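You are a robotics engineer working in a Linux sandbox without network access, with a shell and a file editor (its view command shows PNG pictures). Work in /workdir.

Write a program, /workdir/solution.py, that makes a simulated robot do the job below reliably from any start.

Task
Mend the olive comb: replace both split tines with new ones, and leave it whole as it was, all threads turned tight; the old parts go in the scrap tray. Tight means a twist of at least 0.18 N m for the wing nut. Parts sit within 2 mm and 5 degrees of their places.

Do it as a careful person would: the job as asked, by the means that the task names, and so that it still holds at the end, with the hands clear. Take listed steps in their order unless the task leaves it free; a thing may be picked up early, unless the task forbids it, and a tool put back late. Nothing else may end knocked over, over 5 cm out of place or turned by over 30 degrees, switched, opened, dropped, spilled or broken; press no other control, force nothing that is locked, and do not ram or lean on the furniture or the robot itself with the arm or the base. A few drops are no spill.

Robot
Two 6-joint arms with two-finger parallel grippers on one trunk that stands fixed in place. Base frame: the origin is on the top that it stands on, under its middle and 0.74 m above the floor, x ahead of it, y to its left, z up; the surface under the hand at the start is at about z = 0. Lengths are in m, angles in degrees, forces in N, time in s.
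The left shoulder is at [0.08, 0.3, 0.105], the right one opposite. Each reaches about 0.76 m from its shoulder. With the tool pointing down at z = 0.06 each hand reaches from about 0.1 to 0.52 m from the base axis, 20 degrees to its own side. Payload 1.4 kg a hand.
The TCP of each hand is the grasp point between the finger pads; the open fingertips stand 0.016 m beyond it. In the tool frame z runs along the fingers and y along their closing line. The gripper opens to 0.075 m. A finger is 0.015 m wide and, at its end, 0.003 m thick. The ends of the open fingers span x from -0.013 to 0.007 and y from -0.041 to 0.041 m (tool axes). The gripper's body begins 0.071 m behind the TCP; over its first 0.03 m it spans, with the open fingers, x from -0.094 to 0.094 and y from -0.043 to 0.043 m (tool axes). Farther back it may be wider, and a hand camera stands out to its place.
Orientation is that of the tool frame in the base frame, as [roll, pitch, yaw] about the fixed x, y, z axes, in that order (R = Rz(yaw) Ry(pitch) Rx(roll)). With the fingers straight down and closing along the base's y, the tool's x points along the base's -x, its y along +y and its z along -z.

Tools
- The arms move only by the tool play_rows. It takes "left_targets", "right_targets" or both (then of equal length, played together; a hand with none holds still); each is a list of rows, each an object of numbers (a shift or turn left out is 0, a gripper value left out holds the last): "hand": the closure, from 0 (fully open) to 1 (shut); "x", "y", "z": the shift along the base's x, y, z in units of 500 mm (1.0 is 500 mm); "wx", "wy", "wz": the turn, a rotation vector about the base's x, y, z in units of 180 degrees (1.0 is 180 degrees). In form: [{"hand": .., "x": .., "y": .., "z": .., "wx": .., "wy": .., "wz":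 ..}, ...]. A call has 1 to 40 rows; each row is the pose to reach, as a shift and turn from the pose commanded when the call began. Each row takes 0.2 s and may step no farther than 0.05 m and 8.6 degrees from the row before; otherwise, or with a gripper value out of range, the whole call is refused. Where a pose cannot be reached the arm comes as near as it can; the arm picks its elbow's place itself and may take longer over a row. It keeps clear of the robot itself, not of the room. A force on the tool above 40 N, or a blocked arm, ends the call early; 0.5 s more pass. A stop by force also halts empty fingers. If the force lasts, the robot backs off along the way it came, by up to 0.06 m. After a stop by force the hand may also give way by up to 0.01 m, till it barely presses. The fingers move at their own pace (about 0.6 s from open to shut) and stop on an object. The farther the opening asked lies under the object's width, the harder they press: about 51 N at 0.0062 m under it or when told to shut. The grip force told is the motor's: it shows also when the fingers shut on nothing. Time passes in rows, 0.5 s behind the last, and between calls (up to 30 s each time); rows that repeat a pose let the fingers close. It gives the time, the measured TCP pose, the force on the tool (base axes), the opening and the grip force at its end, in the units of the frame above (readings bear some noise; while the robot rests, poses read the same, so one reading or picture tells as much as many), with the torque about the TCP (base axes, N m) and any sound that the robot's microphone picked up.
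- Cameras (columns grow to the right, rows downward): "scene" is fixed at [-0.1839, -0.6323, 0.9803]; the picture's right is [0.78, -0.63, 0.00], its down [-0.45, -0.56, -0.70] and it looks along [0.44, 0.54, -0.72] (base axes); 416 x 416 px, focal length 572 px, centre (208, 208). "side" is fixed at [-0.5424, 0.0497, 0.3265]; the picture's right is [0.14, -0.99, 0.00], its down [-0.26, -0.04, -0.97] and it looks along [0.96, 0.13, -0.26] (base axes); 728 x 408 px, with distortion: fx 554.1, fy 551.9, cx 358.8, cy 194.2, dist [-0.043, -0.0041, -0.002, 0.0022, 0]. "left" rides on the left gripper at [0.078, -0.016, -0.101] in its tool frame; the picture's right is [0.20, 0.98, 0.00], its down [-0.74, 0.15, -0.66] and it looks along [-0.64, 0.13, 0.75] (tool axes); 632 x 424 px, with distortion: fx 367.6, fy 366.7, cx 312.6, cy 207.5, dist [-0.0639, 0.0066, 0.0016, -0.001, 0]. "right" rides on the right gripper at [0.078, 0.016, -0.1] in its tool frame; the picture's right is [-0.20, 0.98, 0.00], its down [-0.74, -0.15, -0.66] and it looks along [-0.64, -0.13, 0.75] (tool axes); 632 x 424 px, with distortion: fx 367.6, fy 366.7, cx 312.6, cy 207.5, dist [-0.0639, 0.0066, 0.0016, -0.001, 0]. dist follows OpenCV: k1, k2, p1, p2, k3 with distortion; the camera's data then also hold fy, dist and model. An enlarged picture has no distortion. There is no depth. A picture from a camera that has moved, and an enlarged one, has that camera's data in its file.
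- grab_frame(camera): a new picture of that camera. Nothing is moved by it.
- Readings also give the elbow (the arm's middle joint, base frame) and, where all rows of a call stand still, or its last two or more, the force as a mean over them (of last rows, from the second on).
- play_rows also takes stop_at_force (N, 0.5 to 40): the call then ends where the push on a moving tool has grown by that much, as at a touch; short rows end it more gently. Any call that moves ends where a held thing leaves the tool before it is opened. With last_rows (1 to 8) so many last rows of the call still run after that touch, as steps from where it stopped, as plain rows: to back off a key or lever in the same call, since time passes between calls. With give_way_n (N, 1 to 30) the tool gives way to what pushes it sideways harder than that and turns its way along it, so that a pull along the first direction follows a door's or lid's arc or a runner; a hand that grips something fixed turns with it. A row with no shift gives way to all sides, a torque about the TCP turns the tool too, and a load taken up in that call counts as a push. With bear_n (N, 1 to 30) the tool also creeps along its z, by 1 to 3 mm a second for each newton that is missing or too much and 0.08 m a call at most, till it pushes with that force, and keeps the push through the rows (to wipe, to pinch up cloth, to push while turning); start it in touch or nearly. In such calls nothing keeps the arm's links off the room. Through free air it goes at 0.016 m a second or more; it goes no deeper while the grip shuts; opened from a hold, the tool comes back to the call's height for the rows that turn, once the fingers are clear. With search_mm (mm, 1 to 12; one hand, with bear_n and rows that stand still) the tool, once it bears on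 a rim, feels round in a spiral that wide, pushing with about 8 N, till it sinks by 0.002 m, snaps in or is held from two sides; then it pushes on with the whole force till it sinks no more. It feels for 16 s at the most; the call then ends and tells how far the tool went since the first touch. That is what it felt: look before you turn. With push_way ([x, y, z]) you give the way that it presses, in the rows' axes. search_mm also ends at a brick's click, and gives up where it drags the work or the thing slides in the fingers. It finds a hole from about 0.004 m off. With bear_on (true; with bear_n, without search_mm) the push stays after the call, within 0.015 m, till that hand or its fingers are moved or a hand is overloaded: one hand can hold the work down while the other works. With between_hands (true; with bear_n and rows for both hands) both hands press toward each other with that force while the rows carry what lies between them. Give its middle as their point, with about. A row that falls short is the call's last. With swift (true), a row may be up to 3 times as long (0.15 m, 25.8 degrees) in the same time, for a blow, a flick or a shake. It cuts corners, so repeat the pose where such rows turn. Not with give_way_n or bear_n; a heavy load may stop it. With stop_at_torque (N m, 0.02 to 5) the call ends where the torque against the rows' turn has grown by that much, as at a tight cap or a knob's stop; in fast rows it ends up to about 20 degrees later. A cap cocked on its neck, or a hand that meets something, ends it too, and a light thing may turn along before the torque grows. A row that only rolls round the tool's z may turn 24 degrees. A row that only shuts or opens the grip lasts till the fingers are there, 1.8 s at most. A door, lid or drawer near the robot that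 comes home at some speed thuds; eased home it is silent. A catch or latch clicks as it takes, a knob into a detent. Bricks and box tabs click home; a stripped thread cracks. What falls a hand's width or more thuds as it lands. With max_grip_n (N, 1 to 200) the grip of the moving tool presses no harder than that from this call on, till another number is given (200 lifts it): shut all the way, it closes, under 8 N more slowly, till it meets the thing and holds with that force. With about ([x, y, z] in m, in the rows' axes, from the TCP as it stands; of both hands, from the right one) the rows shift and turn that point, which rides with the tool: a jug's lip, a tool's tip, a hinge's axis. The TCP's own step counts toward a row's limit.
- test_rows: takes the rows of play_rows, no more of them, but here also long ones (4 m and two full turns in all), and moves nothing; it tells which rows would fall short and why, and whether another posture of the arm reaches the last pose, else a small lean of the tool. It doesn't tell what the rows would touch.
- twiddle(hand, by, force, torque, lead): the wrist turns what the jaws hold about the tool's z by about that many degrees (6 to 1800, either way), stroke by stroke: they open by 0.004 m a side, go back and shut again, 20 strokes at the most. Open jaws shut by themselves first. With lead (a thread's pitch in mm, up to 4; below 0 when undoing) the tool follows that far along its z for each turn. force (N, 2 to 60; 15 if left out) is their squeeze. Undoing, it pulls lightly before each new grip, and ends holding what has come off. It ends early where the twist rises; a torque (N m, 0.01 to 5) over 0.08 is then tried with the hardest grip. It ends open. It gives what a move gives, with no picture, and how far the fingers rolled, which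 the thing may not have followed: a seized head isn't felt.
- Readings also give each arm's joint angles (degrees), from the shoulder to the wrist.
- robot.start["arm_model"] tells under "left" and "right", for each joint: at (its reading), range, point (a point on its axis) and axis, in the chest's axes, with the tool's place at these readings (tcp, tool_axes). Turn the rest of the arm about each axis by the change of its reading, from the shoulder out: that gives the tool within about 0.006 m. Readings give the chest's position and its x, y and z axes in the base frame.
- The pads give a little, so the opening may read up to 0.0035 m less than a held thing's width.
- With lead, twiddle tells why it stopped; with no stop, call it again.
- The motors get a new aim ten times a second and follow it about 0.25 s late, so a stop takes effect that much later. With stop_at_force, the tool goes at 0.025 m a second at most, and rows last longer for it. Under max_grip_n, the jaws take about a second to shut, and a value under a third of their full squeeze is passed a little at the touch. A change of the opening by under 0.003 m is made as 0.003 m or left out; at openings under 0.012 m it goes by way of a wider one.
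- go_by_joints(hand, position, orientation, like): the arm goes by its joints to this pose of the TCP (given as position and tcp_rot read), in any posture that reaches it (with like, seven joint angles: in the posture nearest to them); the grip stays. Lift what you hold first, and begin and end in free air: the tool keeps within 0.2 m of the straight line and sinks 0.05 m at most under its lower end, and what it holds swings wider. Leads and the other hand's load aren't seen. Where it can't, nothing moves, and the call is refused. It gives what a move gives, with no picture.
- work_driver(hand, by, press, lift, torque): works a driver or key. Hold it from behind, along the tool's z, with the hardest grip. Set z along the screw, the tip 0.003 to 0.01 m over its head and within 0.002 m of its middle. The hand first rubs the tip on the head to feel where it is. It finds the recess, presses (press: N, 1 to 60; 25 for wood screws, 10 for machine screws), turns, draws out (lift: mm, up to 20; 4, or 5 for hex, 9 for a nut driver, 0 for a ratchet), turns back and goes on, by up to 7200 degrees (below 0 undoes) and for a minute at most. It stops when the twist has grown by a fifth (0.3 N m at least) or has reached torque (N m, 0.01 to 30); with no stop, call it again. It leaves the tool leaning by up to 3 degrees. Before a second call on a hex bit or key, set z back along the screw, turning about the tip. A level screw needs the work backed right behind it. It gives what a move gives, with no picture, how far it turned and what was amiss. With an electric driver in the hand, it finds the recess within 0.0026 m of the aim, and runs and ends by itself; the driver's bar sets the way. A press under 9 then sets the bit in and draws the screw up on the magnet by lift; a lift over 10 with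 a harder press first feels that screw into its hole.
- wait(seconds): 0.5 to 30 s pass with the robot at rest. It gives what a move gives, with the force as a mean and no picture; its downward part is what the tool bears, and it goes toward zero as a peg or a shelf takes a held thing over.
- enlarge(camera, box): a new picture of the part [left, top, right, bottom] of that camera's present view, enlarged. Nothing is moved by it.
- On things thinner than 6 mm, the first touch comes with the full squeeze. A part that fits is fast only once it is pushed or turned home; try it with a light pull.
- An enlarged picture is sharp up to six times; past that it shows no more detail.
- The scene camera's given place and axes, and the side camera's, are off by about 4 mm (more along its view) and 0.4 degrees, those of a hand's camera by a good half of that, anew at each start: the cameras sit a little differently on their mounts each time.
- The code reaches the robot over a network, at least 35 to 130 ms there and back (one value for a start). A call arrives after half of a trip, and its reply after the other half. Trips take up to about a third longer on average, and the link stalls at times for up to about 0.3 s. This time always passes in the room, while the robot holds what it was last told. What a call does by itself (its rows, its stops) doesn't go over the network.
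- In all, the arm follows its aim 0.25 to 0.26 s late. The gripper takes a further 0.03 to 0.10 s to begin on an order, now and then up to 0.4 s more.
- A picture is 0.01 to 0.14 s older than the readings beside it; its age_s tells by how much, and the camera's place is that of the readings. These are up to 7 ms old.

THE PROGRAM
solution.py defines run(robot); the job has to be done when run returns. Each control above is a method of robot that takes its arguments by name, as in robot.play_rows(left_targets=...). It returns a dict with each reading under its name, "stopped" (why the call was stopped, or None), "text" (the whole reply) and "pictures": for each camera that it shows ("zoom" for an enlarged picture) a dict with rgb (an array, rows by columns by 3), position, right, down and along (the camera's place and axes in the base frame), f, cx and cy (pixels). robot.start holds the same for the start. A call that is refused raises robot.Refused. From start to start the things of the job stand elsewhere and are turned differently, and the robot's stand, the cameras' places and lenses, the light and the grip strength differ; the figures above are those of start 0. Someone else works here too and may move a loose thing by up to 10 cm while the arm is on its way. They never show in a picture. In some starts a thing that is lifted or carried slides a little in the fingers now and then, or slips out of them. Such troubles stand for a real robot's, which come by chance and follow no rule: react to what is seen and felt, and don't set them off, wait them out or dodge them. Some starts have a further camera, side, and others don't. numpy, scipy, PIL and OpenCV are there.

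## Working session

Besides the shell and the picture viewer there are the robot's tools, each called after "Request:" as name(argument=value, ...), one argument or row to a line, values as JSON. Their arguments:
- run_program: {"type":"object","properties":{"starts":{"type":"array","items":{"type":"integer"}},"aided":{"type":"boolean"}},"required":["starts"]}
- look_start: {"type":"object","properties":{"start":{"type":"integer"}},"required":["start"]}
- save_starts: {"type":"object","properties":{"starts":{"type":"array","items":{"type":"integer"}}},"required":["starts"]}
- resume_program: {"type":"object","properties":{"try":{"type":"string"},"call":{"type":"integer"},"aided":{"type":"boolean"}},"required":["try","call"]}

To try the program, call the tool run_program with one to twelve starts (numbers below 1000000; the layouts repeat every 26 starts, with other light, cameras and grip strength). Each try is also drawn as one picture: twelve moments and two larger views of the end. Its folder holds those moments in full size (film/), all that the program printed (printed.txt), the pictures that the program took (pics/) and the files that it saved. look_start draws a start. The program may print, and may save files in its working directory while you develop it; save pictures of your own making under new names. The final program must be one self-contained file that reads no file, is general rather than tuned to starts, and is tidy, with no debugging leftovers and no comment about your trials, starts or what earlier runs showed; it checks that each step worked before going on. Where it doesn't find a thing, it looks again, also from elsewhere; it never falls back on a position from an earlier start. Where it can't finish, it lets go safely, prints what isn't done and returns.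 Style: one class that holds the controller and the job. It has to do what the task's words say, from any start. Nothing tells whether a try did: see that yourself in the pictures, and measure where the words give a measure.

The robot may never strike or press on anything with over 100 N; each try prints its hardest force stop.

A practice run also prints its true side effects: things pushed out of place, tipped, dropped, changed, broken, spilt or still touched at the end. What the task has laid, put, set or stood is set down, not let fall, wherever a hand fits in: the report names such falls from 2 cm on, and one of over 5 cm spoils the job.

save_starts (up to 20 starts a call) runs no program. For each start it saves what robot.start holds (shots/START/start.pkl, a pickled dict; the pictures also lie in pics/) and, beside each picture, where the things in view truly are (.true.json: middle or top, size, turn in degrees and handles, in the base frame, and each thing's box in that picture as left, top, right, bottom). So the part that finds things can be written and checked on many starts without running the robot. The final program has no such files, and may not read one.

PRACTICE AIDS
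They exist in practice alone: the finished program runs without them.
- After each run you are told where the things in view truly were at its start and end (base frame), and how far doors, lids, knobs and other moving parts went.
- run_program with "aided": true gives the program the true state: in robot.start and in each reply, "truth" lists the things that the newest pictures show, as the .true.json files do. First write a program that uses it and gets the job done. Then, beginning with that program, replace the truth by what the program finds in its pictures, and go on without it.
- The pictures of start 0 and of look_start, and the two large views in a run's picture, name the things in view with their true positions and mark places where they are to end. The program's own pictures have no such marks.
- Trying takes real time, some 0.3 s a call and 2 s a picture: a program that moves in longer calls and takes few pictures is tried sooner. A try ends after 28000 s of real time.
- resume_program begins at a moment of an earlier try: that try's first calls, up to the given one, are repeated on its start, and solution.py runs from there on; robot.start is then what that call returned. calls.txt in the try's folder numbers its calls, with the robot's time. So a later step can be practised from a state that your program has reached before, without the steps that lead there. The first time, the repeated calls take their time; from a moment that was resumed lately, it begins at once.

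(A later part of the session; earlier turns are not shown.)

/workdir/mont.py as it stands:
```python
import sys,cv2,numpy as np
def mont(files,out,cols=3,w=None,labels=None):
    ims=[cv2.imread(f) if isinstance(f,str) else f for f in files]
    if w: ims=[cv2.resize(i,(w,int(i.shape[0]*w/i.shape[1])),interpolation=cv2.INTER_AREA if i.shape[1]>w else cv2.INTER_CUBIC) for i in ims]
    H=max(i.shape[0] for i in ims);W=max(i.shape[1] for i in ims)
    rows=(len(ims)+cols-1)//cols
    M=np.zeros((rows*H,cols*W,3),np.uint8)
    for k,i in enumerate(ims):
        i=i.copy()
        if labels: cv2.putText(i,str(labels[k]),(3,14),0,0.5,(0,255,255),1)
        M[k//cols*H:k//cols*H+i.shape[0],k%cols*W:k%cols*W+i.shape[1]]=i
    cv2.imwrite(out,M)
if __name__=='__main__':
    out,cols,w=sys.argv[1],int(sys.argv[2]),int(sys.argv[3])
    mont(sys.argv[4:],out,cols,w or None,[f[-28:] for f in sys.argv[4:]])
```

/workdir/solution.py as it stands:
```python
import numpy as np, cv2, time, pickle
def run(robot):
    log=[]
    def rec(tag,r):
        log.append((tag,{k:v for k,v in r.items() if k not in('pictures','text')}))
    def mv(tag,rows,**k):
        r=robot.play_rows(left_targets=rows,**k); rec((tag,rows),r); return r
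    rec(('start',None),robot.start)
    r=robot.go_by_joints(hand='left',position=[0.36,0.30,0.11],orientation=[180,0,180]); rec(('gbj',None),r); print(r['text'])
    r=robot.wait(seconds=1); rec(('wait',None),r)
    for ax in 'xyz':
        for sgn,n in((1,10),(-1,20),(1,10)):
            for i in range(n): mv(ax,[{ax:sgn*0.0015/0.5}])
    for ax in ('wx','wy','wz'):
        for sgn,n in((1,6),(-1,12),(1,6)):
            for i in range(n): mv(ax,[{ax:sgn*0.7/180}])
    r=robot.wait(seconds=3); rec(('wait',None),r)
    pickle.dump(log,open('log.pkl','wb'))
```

```bash
mkdir -p /workdir/dev; cd /workdir; cat > dev/kin.py <<'E'
import numpy as np, cv2, pickle, time
from scipy.spatial.transform import Rotation as Ro
np.set_printoptions(precision=4,suppress=True,linewidth=200)
D=np.pi/180
def rot(v): return Ro.from_rotvec(v).as_matrix()
def rvec(R): return Ro.from_matrix(R).as_rotvec()
def Rx(a): c,s=np.cos(a),np.sin(a); return np.array([[1,0,0],[0,c,-s],[0,s,c]])
def Ry(a): c,s=np.cos(a),np.sin(a); return np.array([[c,0,s],[0,1,0],[-s,0,c]])
def Rz(a): c,s=np.cos(a),np.sin(a); return np.array([[c,-s,0],[s,c,0],[0,0,1]])
def pose(R=None,p=None):
    T=np.eye(4)
    if R is not None: T[:3,:3]=R
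    if p is not None: T[:3,3]=p
    return T
def inv(T): return pose(T[:3,:3].T,-T[:3,:3].T@T[:3,3])
def app(T,P): return np.asarray(P)@T[:3,:3].T+T[:3,3]
def wrap(a): return (a+np.pi)%(2*np.pi)-np.pi
DOWN=np.diag([-1.,1,-1])
SIDE={'left':1,'right':-1}
# q: yaw (about +z), shoulder, elbow, wrist pitch, wrist swing, roll  (radians, same sense for both arms)
LO=np.array([-148,-88,2,-88,-88,-118])*D; HI=np.array([148,118,175,88,88,118])*D
L1=0.264; L2=np.hypot(.245,.06); A2=np.arctan2(.06,.245)
def q_of(h,a):
    s=SIDE[h]; a=np.array(a)
    return np.array([-s*a[0],a[1],a[3],a[4],s*(a[5]-90),-s*a[6]])*D
def frames(h,q):
    T=pose(Rz(q[0]),[.06,.3*SIDE[h],.105]); F=[T]
    T=T@pose(Ry(q[1]),[.02,0,0]); F.append(T)
    T=T@pose(Ry(q[2]-np.pi/2),[0,0,L1]); F.append(T)
    T=T@pose(Ry(q[3]),[.245,0,.06]); F.append(T)
    T=T@pose(Rz(q[4]),[.074,0,0]); F.append(T)
    T=T@pose(Rx(q[5])); F.append(T)
    F.append(T@pose(Ry(np.pi/2),[.1663,0,-.044]))
    return F
def fk(h,q): return frames(h,q)[-1]
def ik(h,T,check=True):
    R=T[:3,:3]; W=T[:3,3]-.1663*R[:,2]-.044*R[:,0]-[.06,.3*SIDE[h],.105]
    q0=np.arctan2(W[1],W[0]); M=Rz(q0).T@R@Ry(np.pi/2).T
    pitch=np.arctan2(-M[2,0],M[0,0]); q4=np.arcsin(np.clip(M[1,0],-1,1)); q5=np.arctan2(-M[1,2],M[1,1])
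    r=np.hypot(W[0],W[1])-.02-.074*np.cos(pitch); z=W[2]+.074*np.sin(pitch)
    d=np.hypot(r,z); c=(d*d-L1*L1-L2*L2)/(2*L1*L2)
    if abs(c)>1: return None
    b=np.arccos(c); q1=np.arctan2(r,z)-np.arctan2(L2*np.sin(b),L1+L2*c)
    q2=b+A2; q=np.array([q0,q1,q2,wrap(pitch-q1-q2+np.pi/2),q4,q5])
    if check and (np.any(q<LO) or np.any(q>HI)): return None
    return q
def read_pose(r,h): return pose(Ro.from_euler('xyz',r[h+'_tcp_rot'],degrees=True).as_matrix(),r[h+'_position'])
def down(p,yaw=0,tilt=0): return pose(Rz(yaw*D)@Ry(-tilt*D)@DOWN,p)
def cam_pose(p):
    R=np.array([p['right'],p['down'],p['along']]).T; u,_,v=np.linalg.svd(R); return pose(u@v,p['position'])
E
cat > t.py <<'E'
from dev.kin import *
for s in (0,6,12,18):
  d=pickle.load(open(f'shots/{s}/start.pkl','rb'))
  for h in('left','right'):
    q=q_of(h,d[h+'_joint angles']);T=read_pose(d,h);E=inv(T)@fk(h,q)
    print(E[:3,3]*1000,rvec(E[:3,:3])/D,(ik(h,T)-q)/D)
L=pickle.load(open('runs/004_start4/log.pkl','rb'))
for k in (128,160,176):
    d=L[k][1];h='left';q=q_of(h,d[h+'_joint angles']);T=read_pose(d,h);print((ik(h,T)-q)/D,q/D)
for yaw in (0,60,90,115):
  for tilt in (0,):
    print('yaw',yaw)
    for r in np.arange(.1,.5,.03):
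        zs=[z for z in np.arange(0,.3,.005) if ik('left',down([.06+r,.3,z],yaw,tilt)) is not None]
        print('  %.2f'%r,(round(min(zs),3),round(max(zs),3)) if zs else None,end='')
    print()
E
python3 t.py | sed 's/np.float64//g'
```

```text
[-0.0626  0.2392  0.2527] [-0.0166  0.0025 -0.0003] [-0.0285 -0.0122 -0.041   0.0503 -0.0175 -0.0282]
[ 0.1891 -0.0546  0.1346] [ 0.0555 -0.006   0.0084] [-0.0213  0.0469 -0.0963  0.0435  0.0547 -0.0296]
[-0.0991  0.1559 -0.2239] [-0.022  -0.0287  0.0045] [-0.0165 -0.0041  0.0603 -0.0228 -0.0143 -0.0208]
[-0.4846 -0.1986  0.0701] [ 0.0148 -0.0966 -0.0005] [ 0.0233 -0.0197  0.0288  0.0871  0.0164  0.023 ]
[ 0.1573 -0.1986 -0.2327] [-0.0529  0.0116  0.0006] [ 0.0088  0.0988 -0.0867  0.0291 -0.0352  0.0082]
[ 0.2045  0.334  -0.1988] [-0.0235 -0.0563  0.0059] [-0.049   0.0896 -0.0724  0.043  -0.0131 -0.0553]
[-0.3019  0.426  -0.0281] [-0.0939 -0.022  -0.0016] [ 0.0214 -0.0283  0.0494  0.072  -0.0246  0.0225]
[ 0.0601 -0.1963  0.0959] [-0.0058  0.0979  0.0006] [ 0.0415 -0.0762  0.0417 -0.0637 -0.0045  0.0416]
[-0.0349  0.0105  0.0686 -0.0261  0.0971 -0.0403] [-2.1 15.7 90.2 74.2  4.  -2.1]
[-0.0844  0.0625 -0.0525 -0.0098 -0.0016  0.0156] [ 0.2 15.1 91.2 72.9 -0.1  0.1]
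[ 0.0261  0.0212 -0.0091 -0.0176  0.0002  0.0261] [ 0.4 15.6 90.  74.4 -0.1 -3.2]
yaw 0
  0.10 ((0.0), (0.145))  0.13 ((0.0), (0.16))  0.16 ((0.0), (0.17))  0.19 ((0.0), (0.175))  0.22 ((0.0), (0.18))  0.25 ((0.0), (0.175))  0.28 ((0.0), (0.17))  0.31 ((0.0), (0.165))  0.34 ((0.0), (0.15))  0.37 ((0.0), (0.135))  0.40 ((0.0), (0.11))  0.43 ((0.0), (0.075))  0.46 ((0.0), (0.03))  0.49 None
yaw 60
  0.10 ((0.0), (0.14))  0.13 ((0.0), (0.155))  0.16 ((0.0), (0.165))  0.19 ((0.0), (0.175))  0.22 ((0.0), (0.175))  0.25 ((0.0), (0.18))  0.28 ((0.0), (0.175))  0.31 ((0.0), (0.17))  0.34 ((0.0), (0.16))  0.37 ((0.0), (0.145))  0.40 ((0.0), (0.125))  0.43 ((0.0), (0.1))  0.46 ((0.0), (0.065))  0.49 ((0.0), (0.01))
yaw 90
  0.10 ((0.0), (0.125))  0.13 ((0.0), (0.145))  0.16 ((0.0), (0.16))  0.19 ((0.0), (0.17))  0.22 ((0.0), (0.175))  0.25 ((0.0), (0.175))  0.28 ((0.0), (0.175))  0.31 ((0.0), (0.175))  0.34 ((0.0), (0.165))  0.37 ((0.0), (0.155))  0.40 ((0.0), (0.14))  0.43 ((0.0), (0.12))  0.46 ((0.0), (0.09))  0.49 ((0.0), (0.05))
yaw 115
  0.10 ((0.0), (0.11))  0.13 ((0.0), (0.13))  0.16 ((0.0), (0.15))  0.19 ((0.0), (0.16))  0.22 ((0.0), (0.17))  0.25 ((0.0), (0.175))  0.28 ((0.0), (0.18))  0.31 ((0.0), (0.175))  0.34 ((0.0), (0.17))  0.37 ((0.0), (0.165))  0.40 ((0.0), (0.15))  0.43 ((0.0), (0.135))  0.46 ((0.0), (0.11))  0.49 ((0.0), (0.08))
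```

```bash
cd /workdir; cat > dev/mot.py <<'E'
class Bot:
    def __init__(s,robot):
        s.r=robot; s.st=robot.start; s.log=[]; s.n=0
        s.cmd={h:read_pose(s.st,h) for h in SIDE}; s.truth=s.st.get('truth')
    def take(s,r):
        if 'left_position' in r: s.st=r
        if 'truth' in r: s.truth=r['truth']
        return r
    def T(s,h): return read_pose(s.st,h)
    def gbj(s,h,T):
        r=s.take(s.r.go_by_joints(hand=h,position=T[:3,3].tolist(),orientation=Ro.from_matrix(T[:3,:3]).as_euler('xyz',degrees=True).tolist())); s.cmd[h]=T.copy(); return r
    def path(s,A,B,step=.03,ang=7):
        v=rvec(B[:3,:3]@A[:3,:3].T); n=int(max(1,np.ceil(np.linalg.norm(B[:3,3]-A[:3,3])/step),np.ceil(np.linalg.norm(v)/D/ang)))
        return [pose(rot(v*k/n)@A[:3,:3],A[:3,3]+(B[:3,3]-A[:3,3])*k/n) for k in range(1,n+1)]
    def play(s,h,Ts,hand=None,**k):
        r=None
        for i in range(0,len(Ts),40):
            rows=[]; C=s.cmd[h]
            for T in Ts[i:i+40]:
                d=(T[:3,3]-C[:3,3])/.5; w=rvec(T[:3,:3]@C[:3,:3].T)/np.pi
                row=dict(zip(['x','y','z','wx','wy','wz'],map(float,[*d,*w])))
                if hand is not None: row['hand']=float(hand)
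                rows.append(row)
            r=s.take(s.r.play_rows(**{h+'_targets':rows},**k)); s.cmd[h]=T.copy()
            ex=[l for l in r['text'].split('\n') if not l.startswith(('left_','right_','chest','time_s'))]
            if ex or r['stopped']: print('   !',r['stopped'],ex)
            if r['stopped']: break
        return r
    def go(s,h,T,hand=None,step=.03,ang=7,**k): return s.play(h,s.path(s.cmd[h],T,step,ang),hand,**k)
    def grip(s,h,w,**k): return s.play(h,[s.cmd[h]],hand=1-w/.075,**k)
    def pic(s,cam,tag,box=None):
        r=s.take(s.r.grab_frame(camera=cam) if box is None else s.r.enlarge(camera=cam,box=[int(b) for b in box]))
        p=r['pictures'][cam if box is None else 'zoom']
        s.log.append(dict(tag=tag,cam=cam,pic=p,st={k:v for k,v in s.st.items() if k not in('pictures','text','arm_model')},cmd={h:s.cmd[h].copy() for h in SIDE},truth=s.truth))
        return p
    def look(s,cam,tag,P,half):
        p=s.st['pictures'][cam] if cam in s.st.get('pictures',{}) else s.r.start['pictures'][cam]
        C=cam_pose(p)
        if cam in SIDE: C=s.T(cam)@inv(read_pose(s.r.start,cam))@cam_pose(s.r.start['pictures'][cam])
        x=app(inv(C),P); u=x[:2]/x[2]*p['f']+[p['cx'],p['cy']]; w=half/x[2]*p['f']
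        H,W=p['rgb'].shape[:2]; hw=np.array([w*W/H,w]); u=np.clip(u,hw,[W-hw[0],H-hw[1]])
        return s.pic(cam,tag,[*(u-hw),*(u+hw)])
    def show(s,h,tag=''):
        st=s.st; E=s.T(h); C=s.cmd[h]
        print(tag,'t',st['time_s'],'p',E[:3,3],'err',((E[:3,3]-C[:3,3])*1000).round(1),(rvec(E[:3,:3]@C[:3,:3].T)/D).round(1),'F',st[h+'_ft_force'],'M',st[h+'_ft_torque'],'w',st[h+'_gripper_width'],st[h+'_grasp_force'])
    def save(s): pickle.dump(s.log,open('log.pkl','wb'))
E
cat > dev/e2.py <<'E'
def run(robot):
    b=Bot(robot); h='left'
    b.gbj(h,down([.36,.30,.14],0,10))
    b.pic(h,'open')
    for w in (.04,.02,0):
        b.grip(h,w); b.show(h); b.pic(h,'w%d'%(w*1000))
    b.pic(h,'tips',[250,100,410,210])
    b.grip(h,.075)
    c=np.array([.284,.251,0]); a=-101*D; u=np.array([np.cos(a),np.sin(a),0]); v=np.array([-u[1],u[0],0])
    for k,(du,dv,z,yaw,tilt) in enumerate([(0,0,.15,0,0),(0,0,.15,30,10),(0,0,.15,-40,10),(0,.03,.14,79,0),(0,.0,.16,-101,5),(-.105,0,.13,-11,0),(-.105,0,.13,60,0),(.105,0,.13,-11,0),(.105,0,.13,-80,0),(0,.0,.2,0,25)]):
        T=down(c+du*u+dv*v+[0,0,z],yaw,tilt); print(ik(h,T))
        b.go(h,T); b.show(h); b.pic(h,'comb%d'%k)
        b.look(h,'combz%d'%k,c+du*u+[0,0,.05],.04)
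    for yaw in (0,45,90,-45,-90):
        T=down([.36,.36,.13],yaw,0); b.go(h,T,hand=.4); b.show(h)
        b.look('side','gs%d'%yaw,T[:3,3]+[0,0,.06],.11)
        b.look('scene','gc%d'%yaw,T[:3,3]+[0,0,.06],.16)
    b.save()
E
cat dev/kin.py dev/mot.py dev/e2.py > solution.py
```

```text
(no output)
```

Request:
run_program(
  starts=[24],
)

```text
start 24: the program ran to its end; ended at 49 s after 55 calls; force stops 0; side effects: none; picture: runs/005_start24/film.png
truly, at the start (base frame, m): olive comb middle [0.272, 0.194, 0.026], turned -101.0 degrees; tine middle [0.295, 0.31, 0.058], turned -101.0 degrees; tine middle [0.594, 0.417, 0.054], turned -135.0 degrees; tine middle [0.286, 0.263, 0.058], turned -101.0 degrees; tine middle [0.281, 0.239, 0.058], turned -101.0 degrees; tine middle [0.559, 0.382, 0.054], turned -135.0 degrees; tine middle [0.272, 0.192, 0.058], turned -101.0 degrees; keeper bar middle [0.284, 0.251, 0.036], turned -101.0 degrees; wing nut middle [0.304, 0.354, 0.053], turned -101.0 degrees; wing nut middle [0.263, 0.148, 0.053], turned -101.0 degrees; split tine middle [0.291, 0.286, 0.058], turned -101.0 degrees; split tine middle [0.277, 0.216, 0.058], turned -101.0 degrees; scrap tray top [0.203, -0.137, 0.004], turned -136.0 degrees; scrap tray middle [0.203, -0.137, 0.014], turned -136.0 degrees; leaflet middle [0.587, 0.087, 0.133], turned -122.0 degrees
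truly, at the end (base frame, m): olive comb middle [0.272, 0.194, 0.026], turned -101.0 degrees; tine middle [0.295, 0.31, 0.058], turned -101.0 degrees; tine middle [0.594, 0.417, 0.054], turned -135.0 degrees; tine middle [0.286, 0.263, 0.058], turned -101.0 degrees; tine middle [0.281, 0.239, 0.058], turned -101.0 degrees; tine middle [0.559, 0.382, 0.054], turned -135.0 degrees; tine middle [0.272, 0.192, 0.058], turned -101.0 degrees; keeper bar middle [0.284, 0.251, 0.036], turned -101.0 degrees; wing nut middle [0.304, 0.354, 0.053], turned -101.0 degrees; wing nut middle [0.263, 0.148, 0.053], turned -101.0 degrees; split tine middle [0.291, 0.286, 0.058], turned -101.0 degrees; split tine middle [0.277, 0.216, 0.058], turned -101.0 degrees; scrap tray top [0.203, -0.137, 0.004], turned -136.0 degrees; scrap tray middle [0.203, -0.137, 0.014], turned -136.0 degrees; leaflet middle [0.587, 0.087, 0.133], turned -122.0 degrees
091  1.4661 -0.0863  1.42  ]
   ! None ["left joints allow a turn about the tool's z of: [30.0, -220.0]"]
 t 21.4 p [0.2857 0.2515 0.1592] err [ 1.7  0.5 -0.8] [ 0.2 -0.   0.4] F [1.0, 0.3, -0.1] M [-0.03, 0.0, 0.06] w 0.0747 0.0
[0.1577 0.0705 1.7327 1.3384 0.     0.3497]
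   ! None ["left joints allow a turn about the tool's z of: [100.0, -150.0]"]
 t 24.7 p [0.3011 0.3521 0.1299] err [-2.9 -2.  -0.1] [-0.2  0.2 -0.5] F [-2.9, 0.1, -2.3] M [-0.03, -0.01, 0.01] w 0.0747 0.1
[ 0.3335  0.0353  1.7699  1.3364 -0.     -0.7137]
   ! None ["left joints allow a turn about the tool's z of: [170.0, -70.0]"]
 t 27.6 p [0.3062 0.355  0.1296] err [ 2.2  0.9 -0.4] [-0.3  0.2 -0.3] F [2.9, 0.4, 0.5] M [0.04, -0.02, -0.05] w 0.0747 0.0
[-0.5758  0.0851  1.7169  1.3396 -0.     -0.3839]
   ! None ["left joints allow a turn about the tool's z of: [150.0, -100.0]"]
 t 30.5 p [0.2616 0.15   0.1311] err [-2.4  2.1  1.1] [-0.   0.   0.4] F [-1.7, 2.6, -2.4] M [-0.02, 0.04, 0.03] w 0.0747 0.1
[-0.7456  0.0599  1.7441  1.3377  0.      0.6507]
   ! None ["left joints allow a turn about the tool's z of: [80.0, -170.0]"]
 t 33.2 p [0.266  0.148  0.1298] err [ 2.   0.1 -0.2] [0.1 0.2 0.6] F [1.4, -1.0, 0.8] M [-0.01, 0.0, 0.04] w 0.0747 0.1
[-0.2479 -0.3435  1.8185  1.2421  0.1039 -0.2255]
   ! None ["left joints allow a turn about the tool's z of: [140.0, -110.0]"]
 t 36.3 p [0.2821 0.2494 0.1993] err [-1.9 -1.6 -0.7] [-0.2  0.6 -0.5] F [0.0, -1.1, -0.2] M [-0.04, 0.02, -0.01] w 0.0747 0.0
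   ! None ["left joints allow a turn about the tool's z of: [110.0, -130.0]"]
 t 38.2 p [0.359  0.3596 0.1321] err [-1.  -0.4  2.1] [-0.2 -0.6  0.1] F [-4.2, -2.0, -2.6] M [-0.02, 0.0, 0.04] w 0.0446 0.0
   ! None ["left joints allow a turn about the tool's z of: [150.0, -90.0]"]
 t 40.3 p [0.3613 0.3593 0.1291] err [ 1.3 -0.7 -0.9] [-0.2  0.2 -0.5] F [5.8, 0.8, 1.3] M [0.02, -0.03, -0.07] w 0.0446 0.0
   ! None ["left joints allow a turn about the tool's z of: [200.0, -40.0]"]
 t 42.4 p [0.3602 0.3595 0.128 ] err [ 0.2 -0.5 -2. ] [-0.3  0.5 -0.5] F [0.2, -1.6, -1.8] M [-0.03, -0.01, 0.01] w 0.0446 0.1
   ! None ["left joints allow a turn about the tool's z of: [60.0, -180.0]"]
 t 47.1 p [0.361  0.3606 0.1279] err [ 1.   0.6 -2.1] [-0.1  0.6  0.4] F [3.2, 0.9, 0.4] M [-0.03, 0.02, 0.04] w 0.0446 0.1
   ! None ["left joints allow a turn about the tool's z of: [20.0, -220.0]"]
 t 49.2 p [0.3601 0.3607 0.1283] err [ 0.1  0.7 -1.7] [-0.1  0.4  0.6] F [3.1, 0.3, 1.5] M [-0.02, 0.04, 0.04] w 0.0446 0.1
```

```bash
cd /workdir; cat > vl.py <<'E'
import sys,pickle,re
from mont import mont
L=pickle.load(open(sys.argv[1]+'/log.pkl','rb'))
S=[l for l in L if re.search(sys.argv[2],l['tag']) and 'pic' in l]
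if len(sys.argv)>5: S=S[slice(*[int(x) if x else None for x in sys.argv[5].split(':')])]
mont([l['pic']['rgb'][...,::-1] for l in S],'v/a.png',int(sys.argv[3]),int(sys.argv[4]) or None,[l['tag'] for l in S]); print(len(S))
E
python3 vl.py runs/005_start24 '^(open|w|tips|comb[0345679])' 3 0; cp v/a.png v/b.png;  python3 vl.py runs/005_start24 '^gs' 3 0
```

```text
12
5
```

View /workdir/v/b.png

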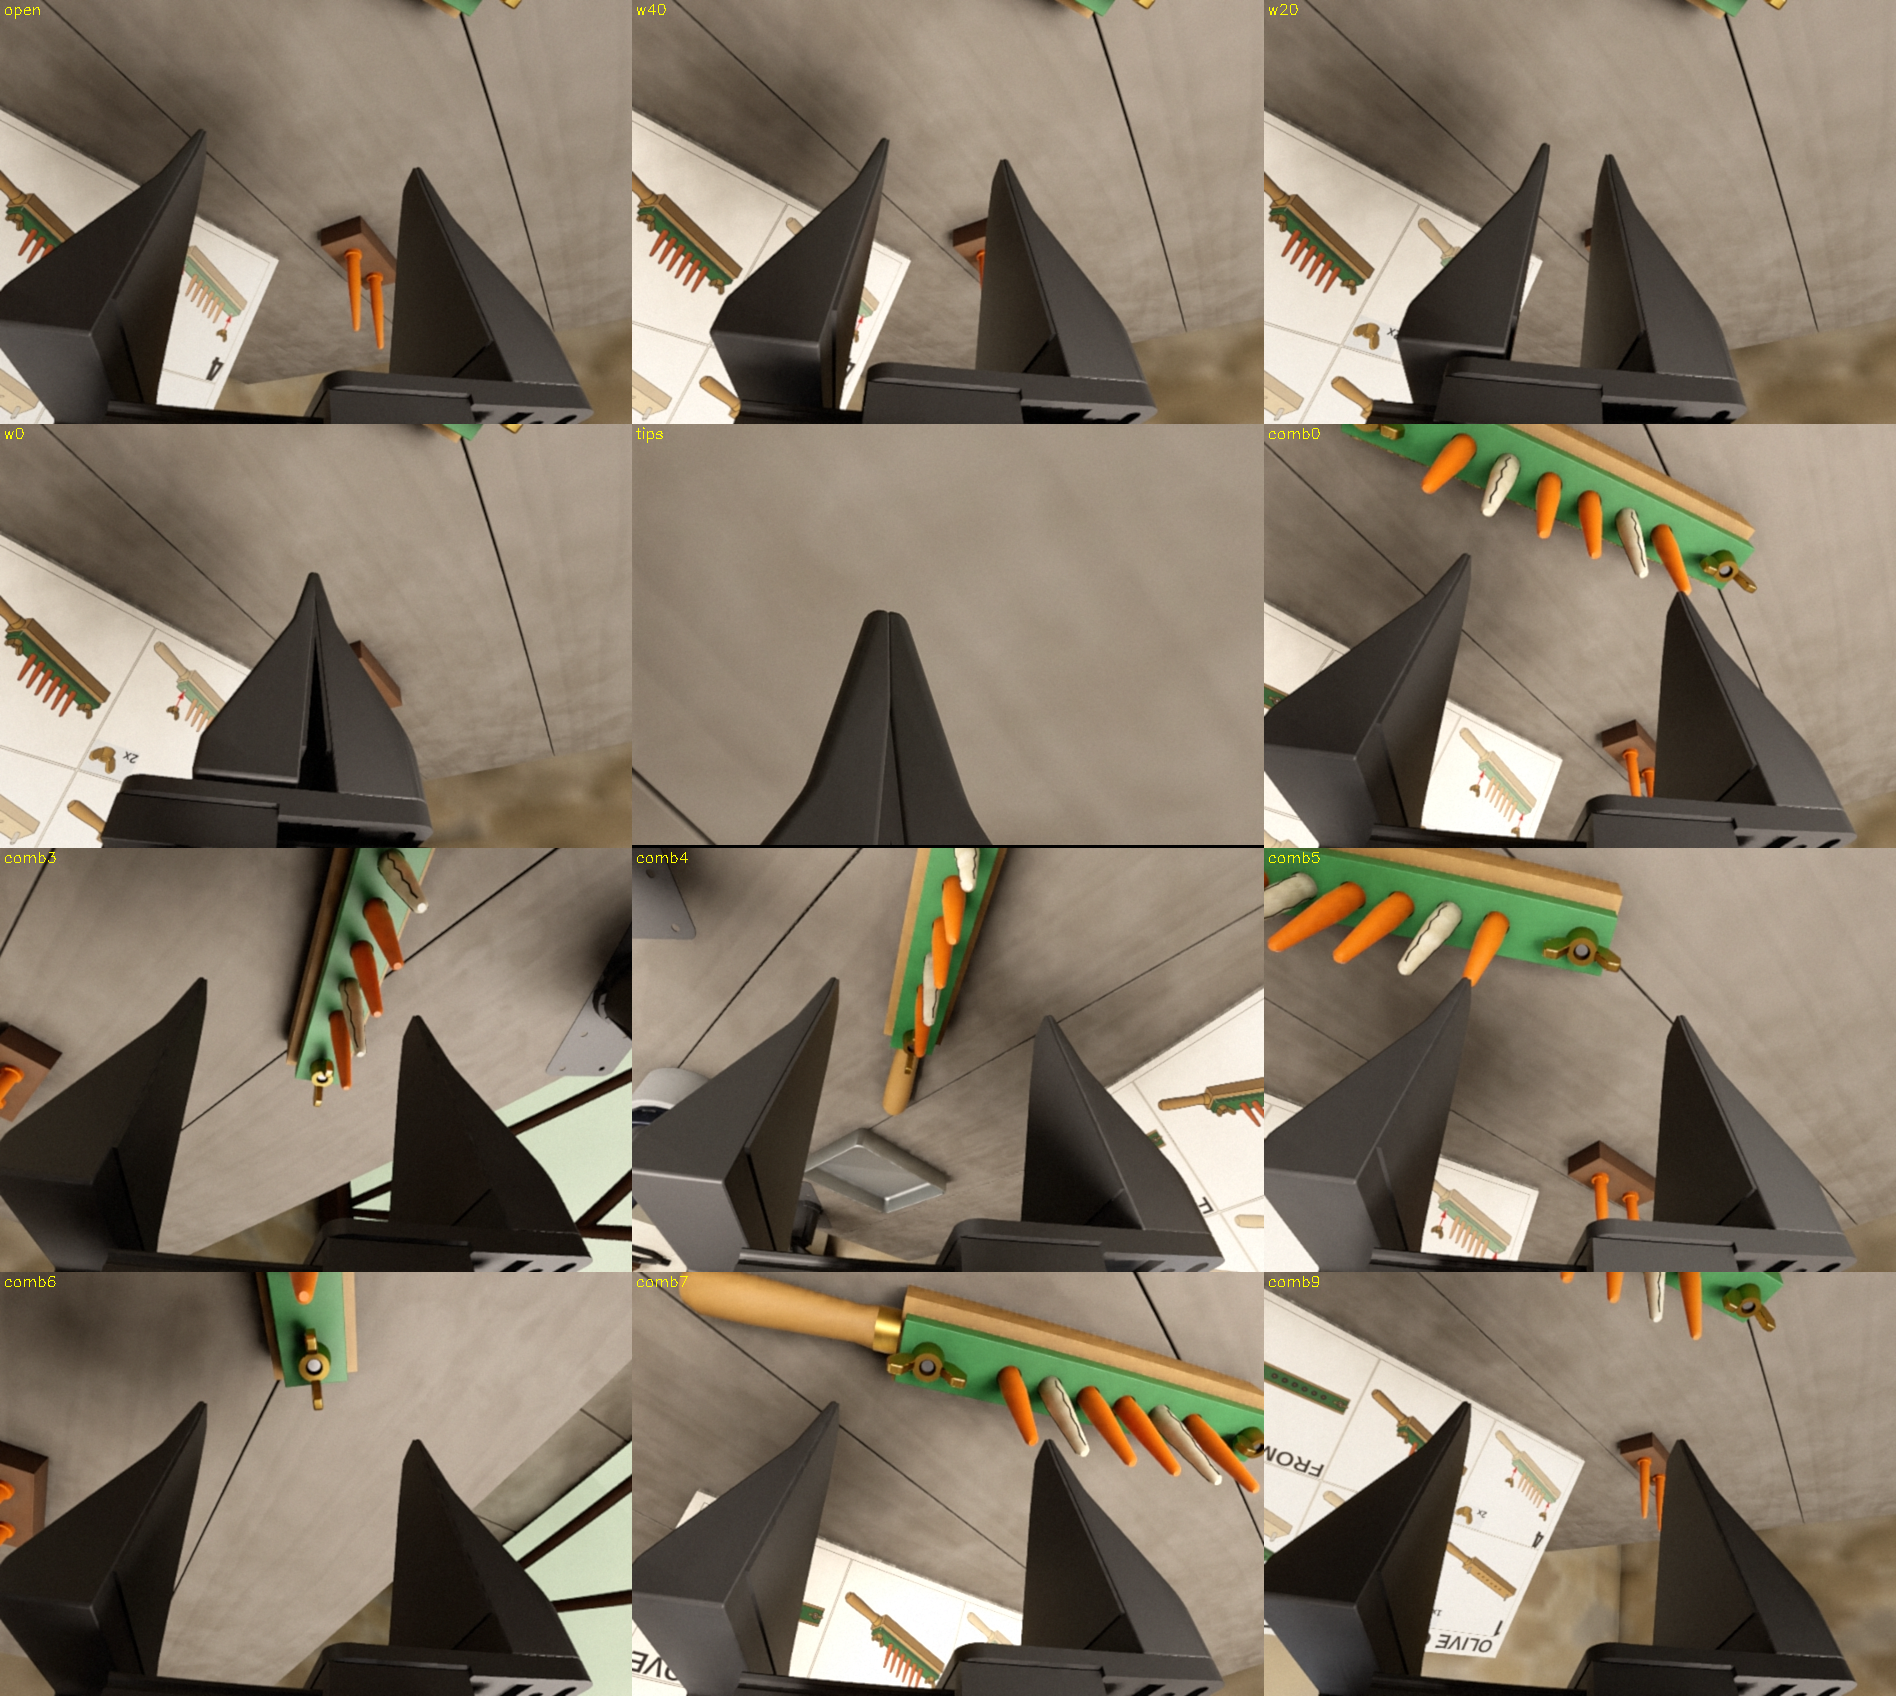

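View /workdir/v/a.png

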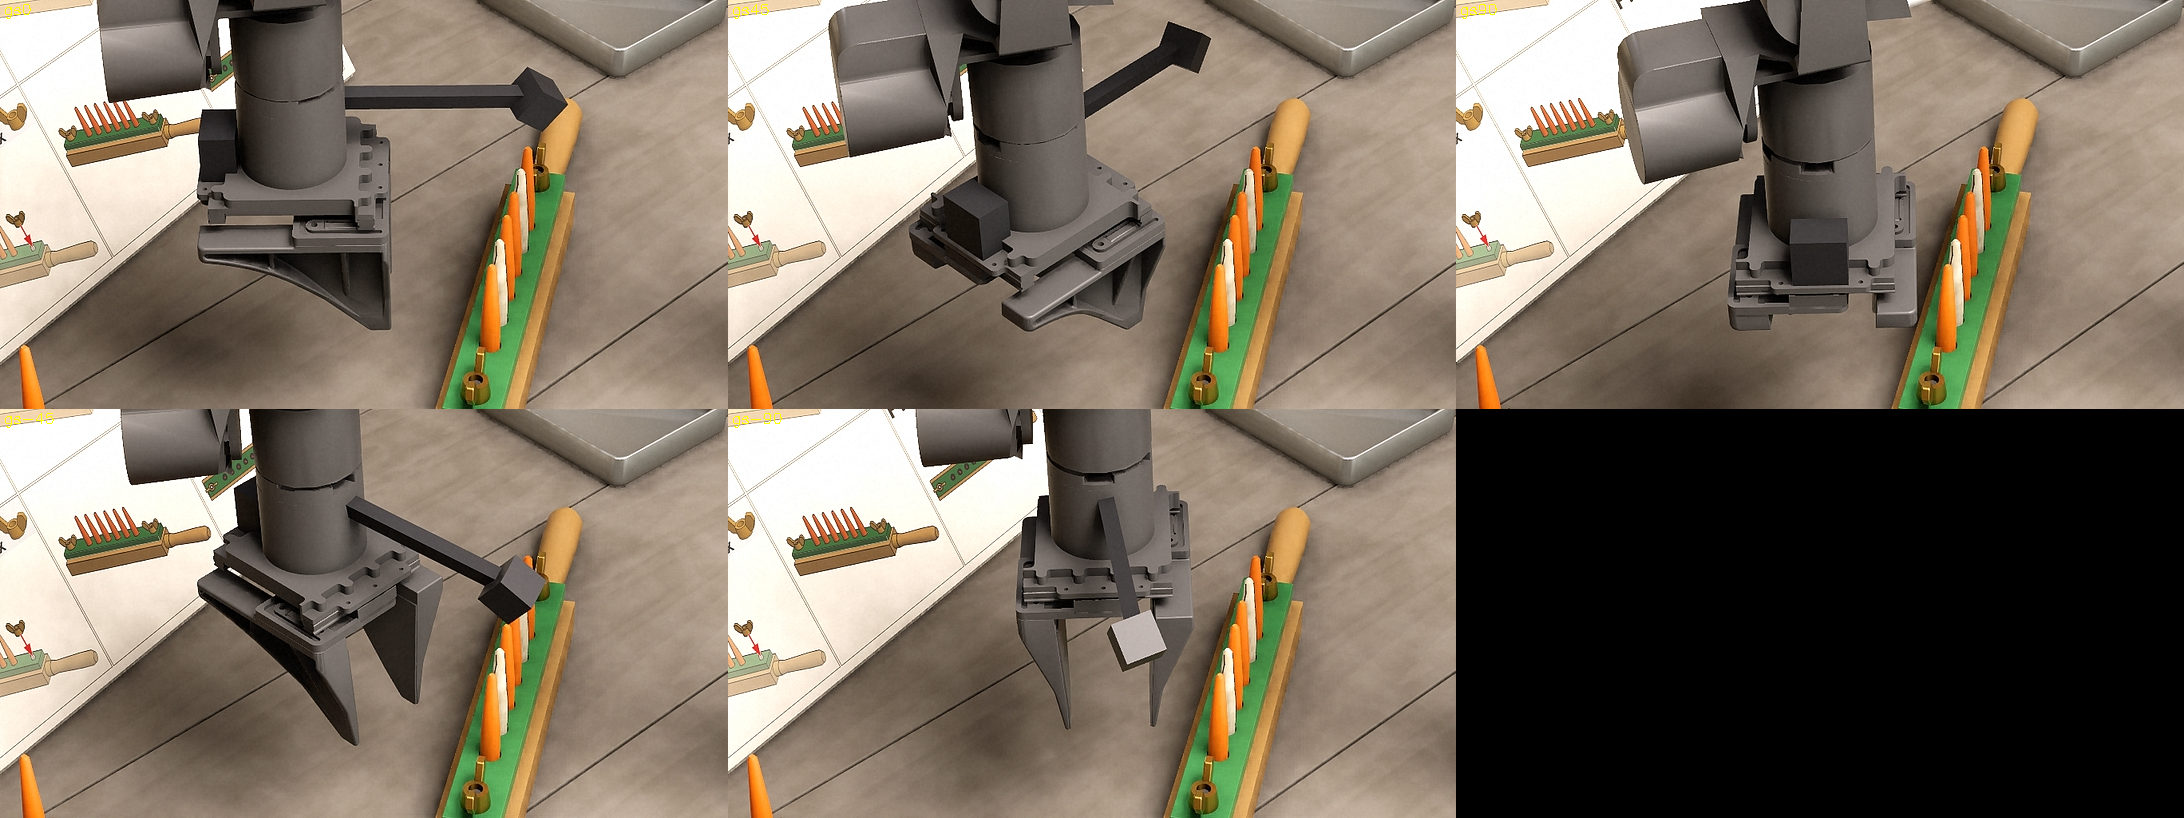

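```bash
cd /workdir; python3 vl.py runs/005_start24 '^combz[035678]' 3 0
```

```text
6
```

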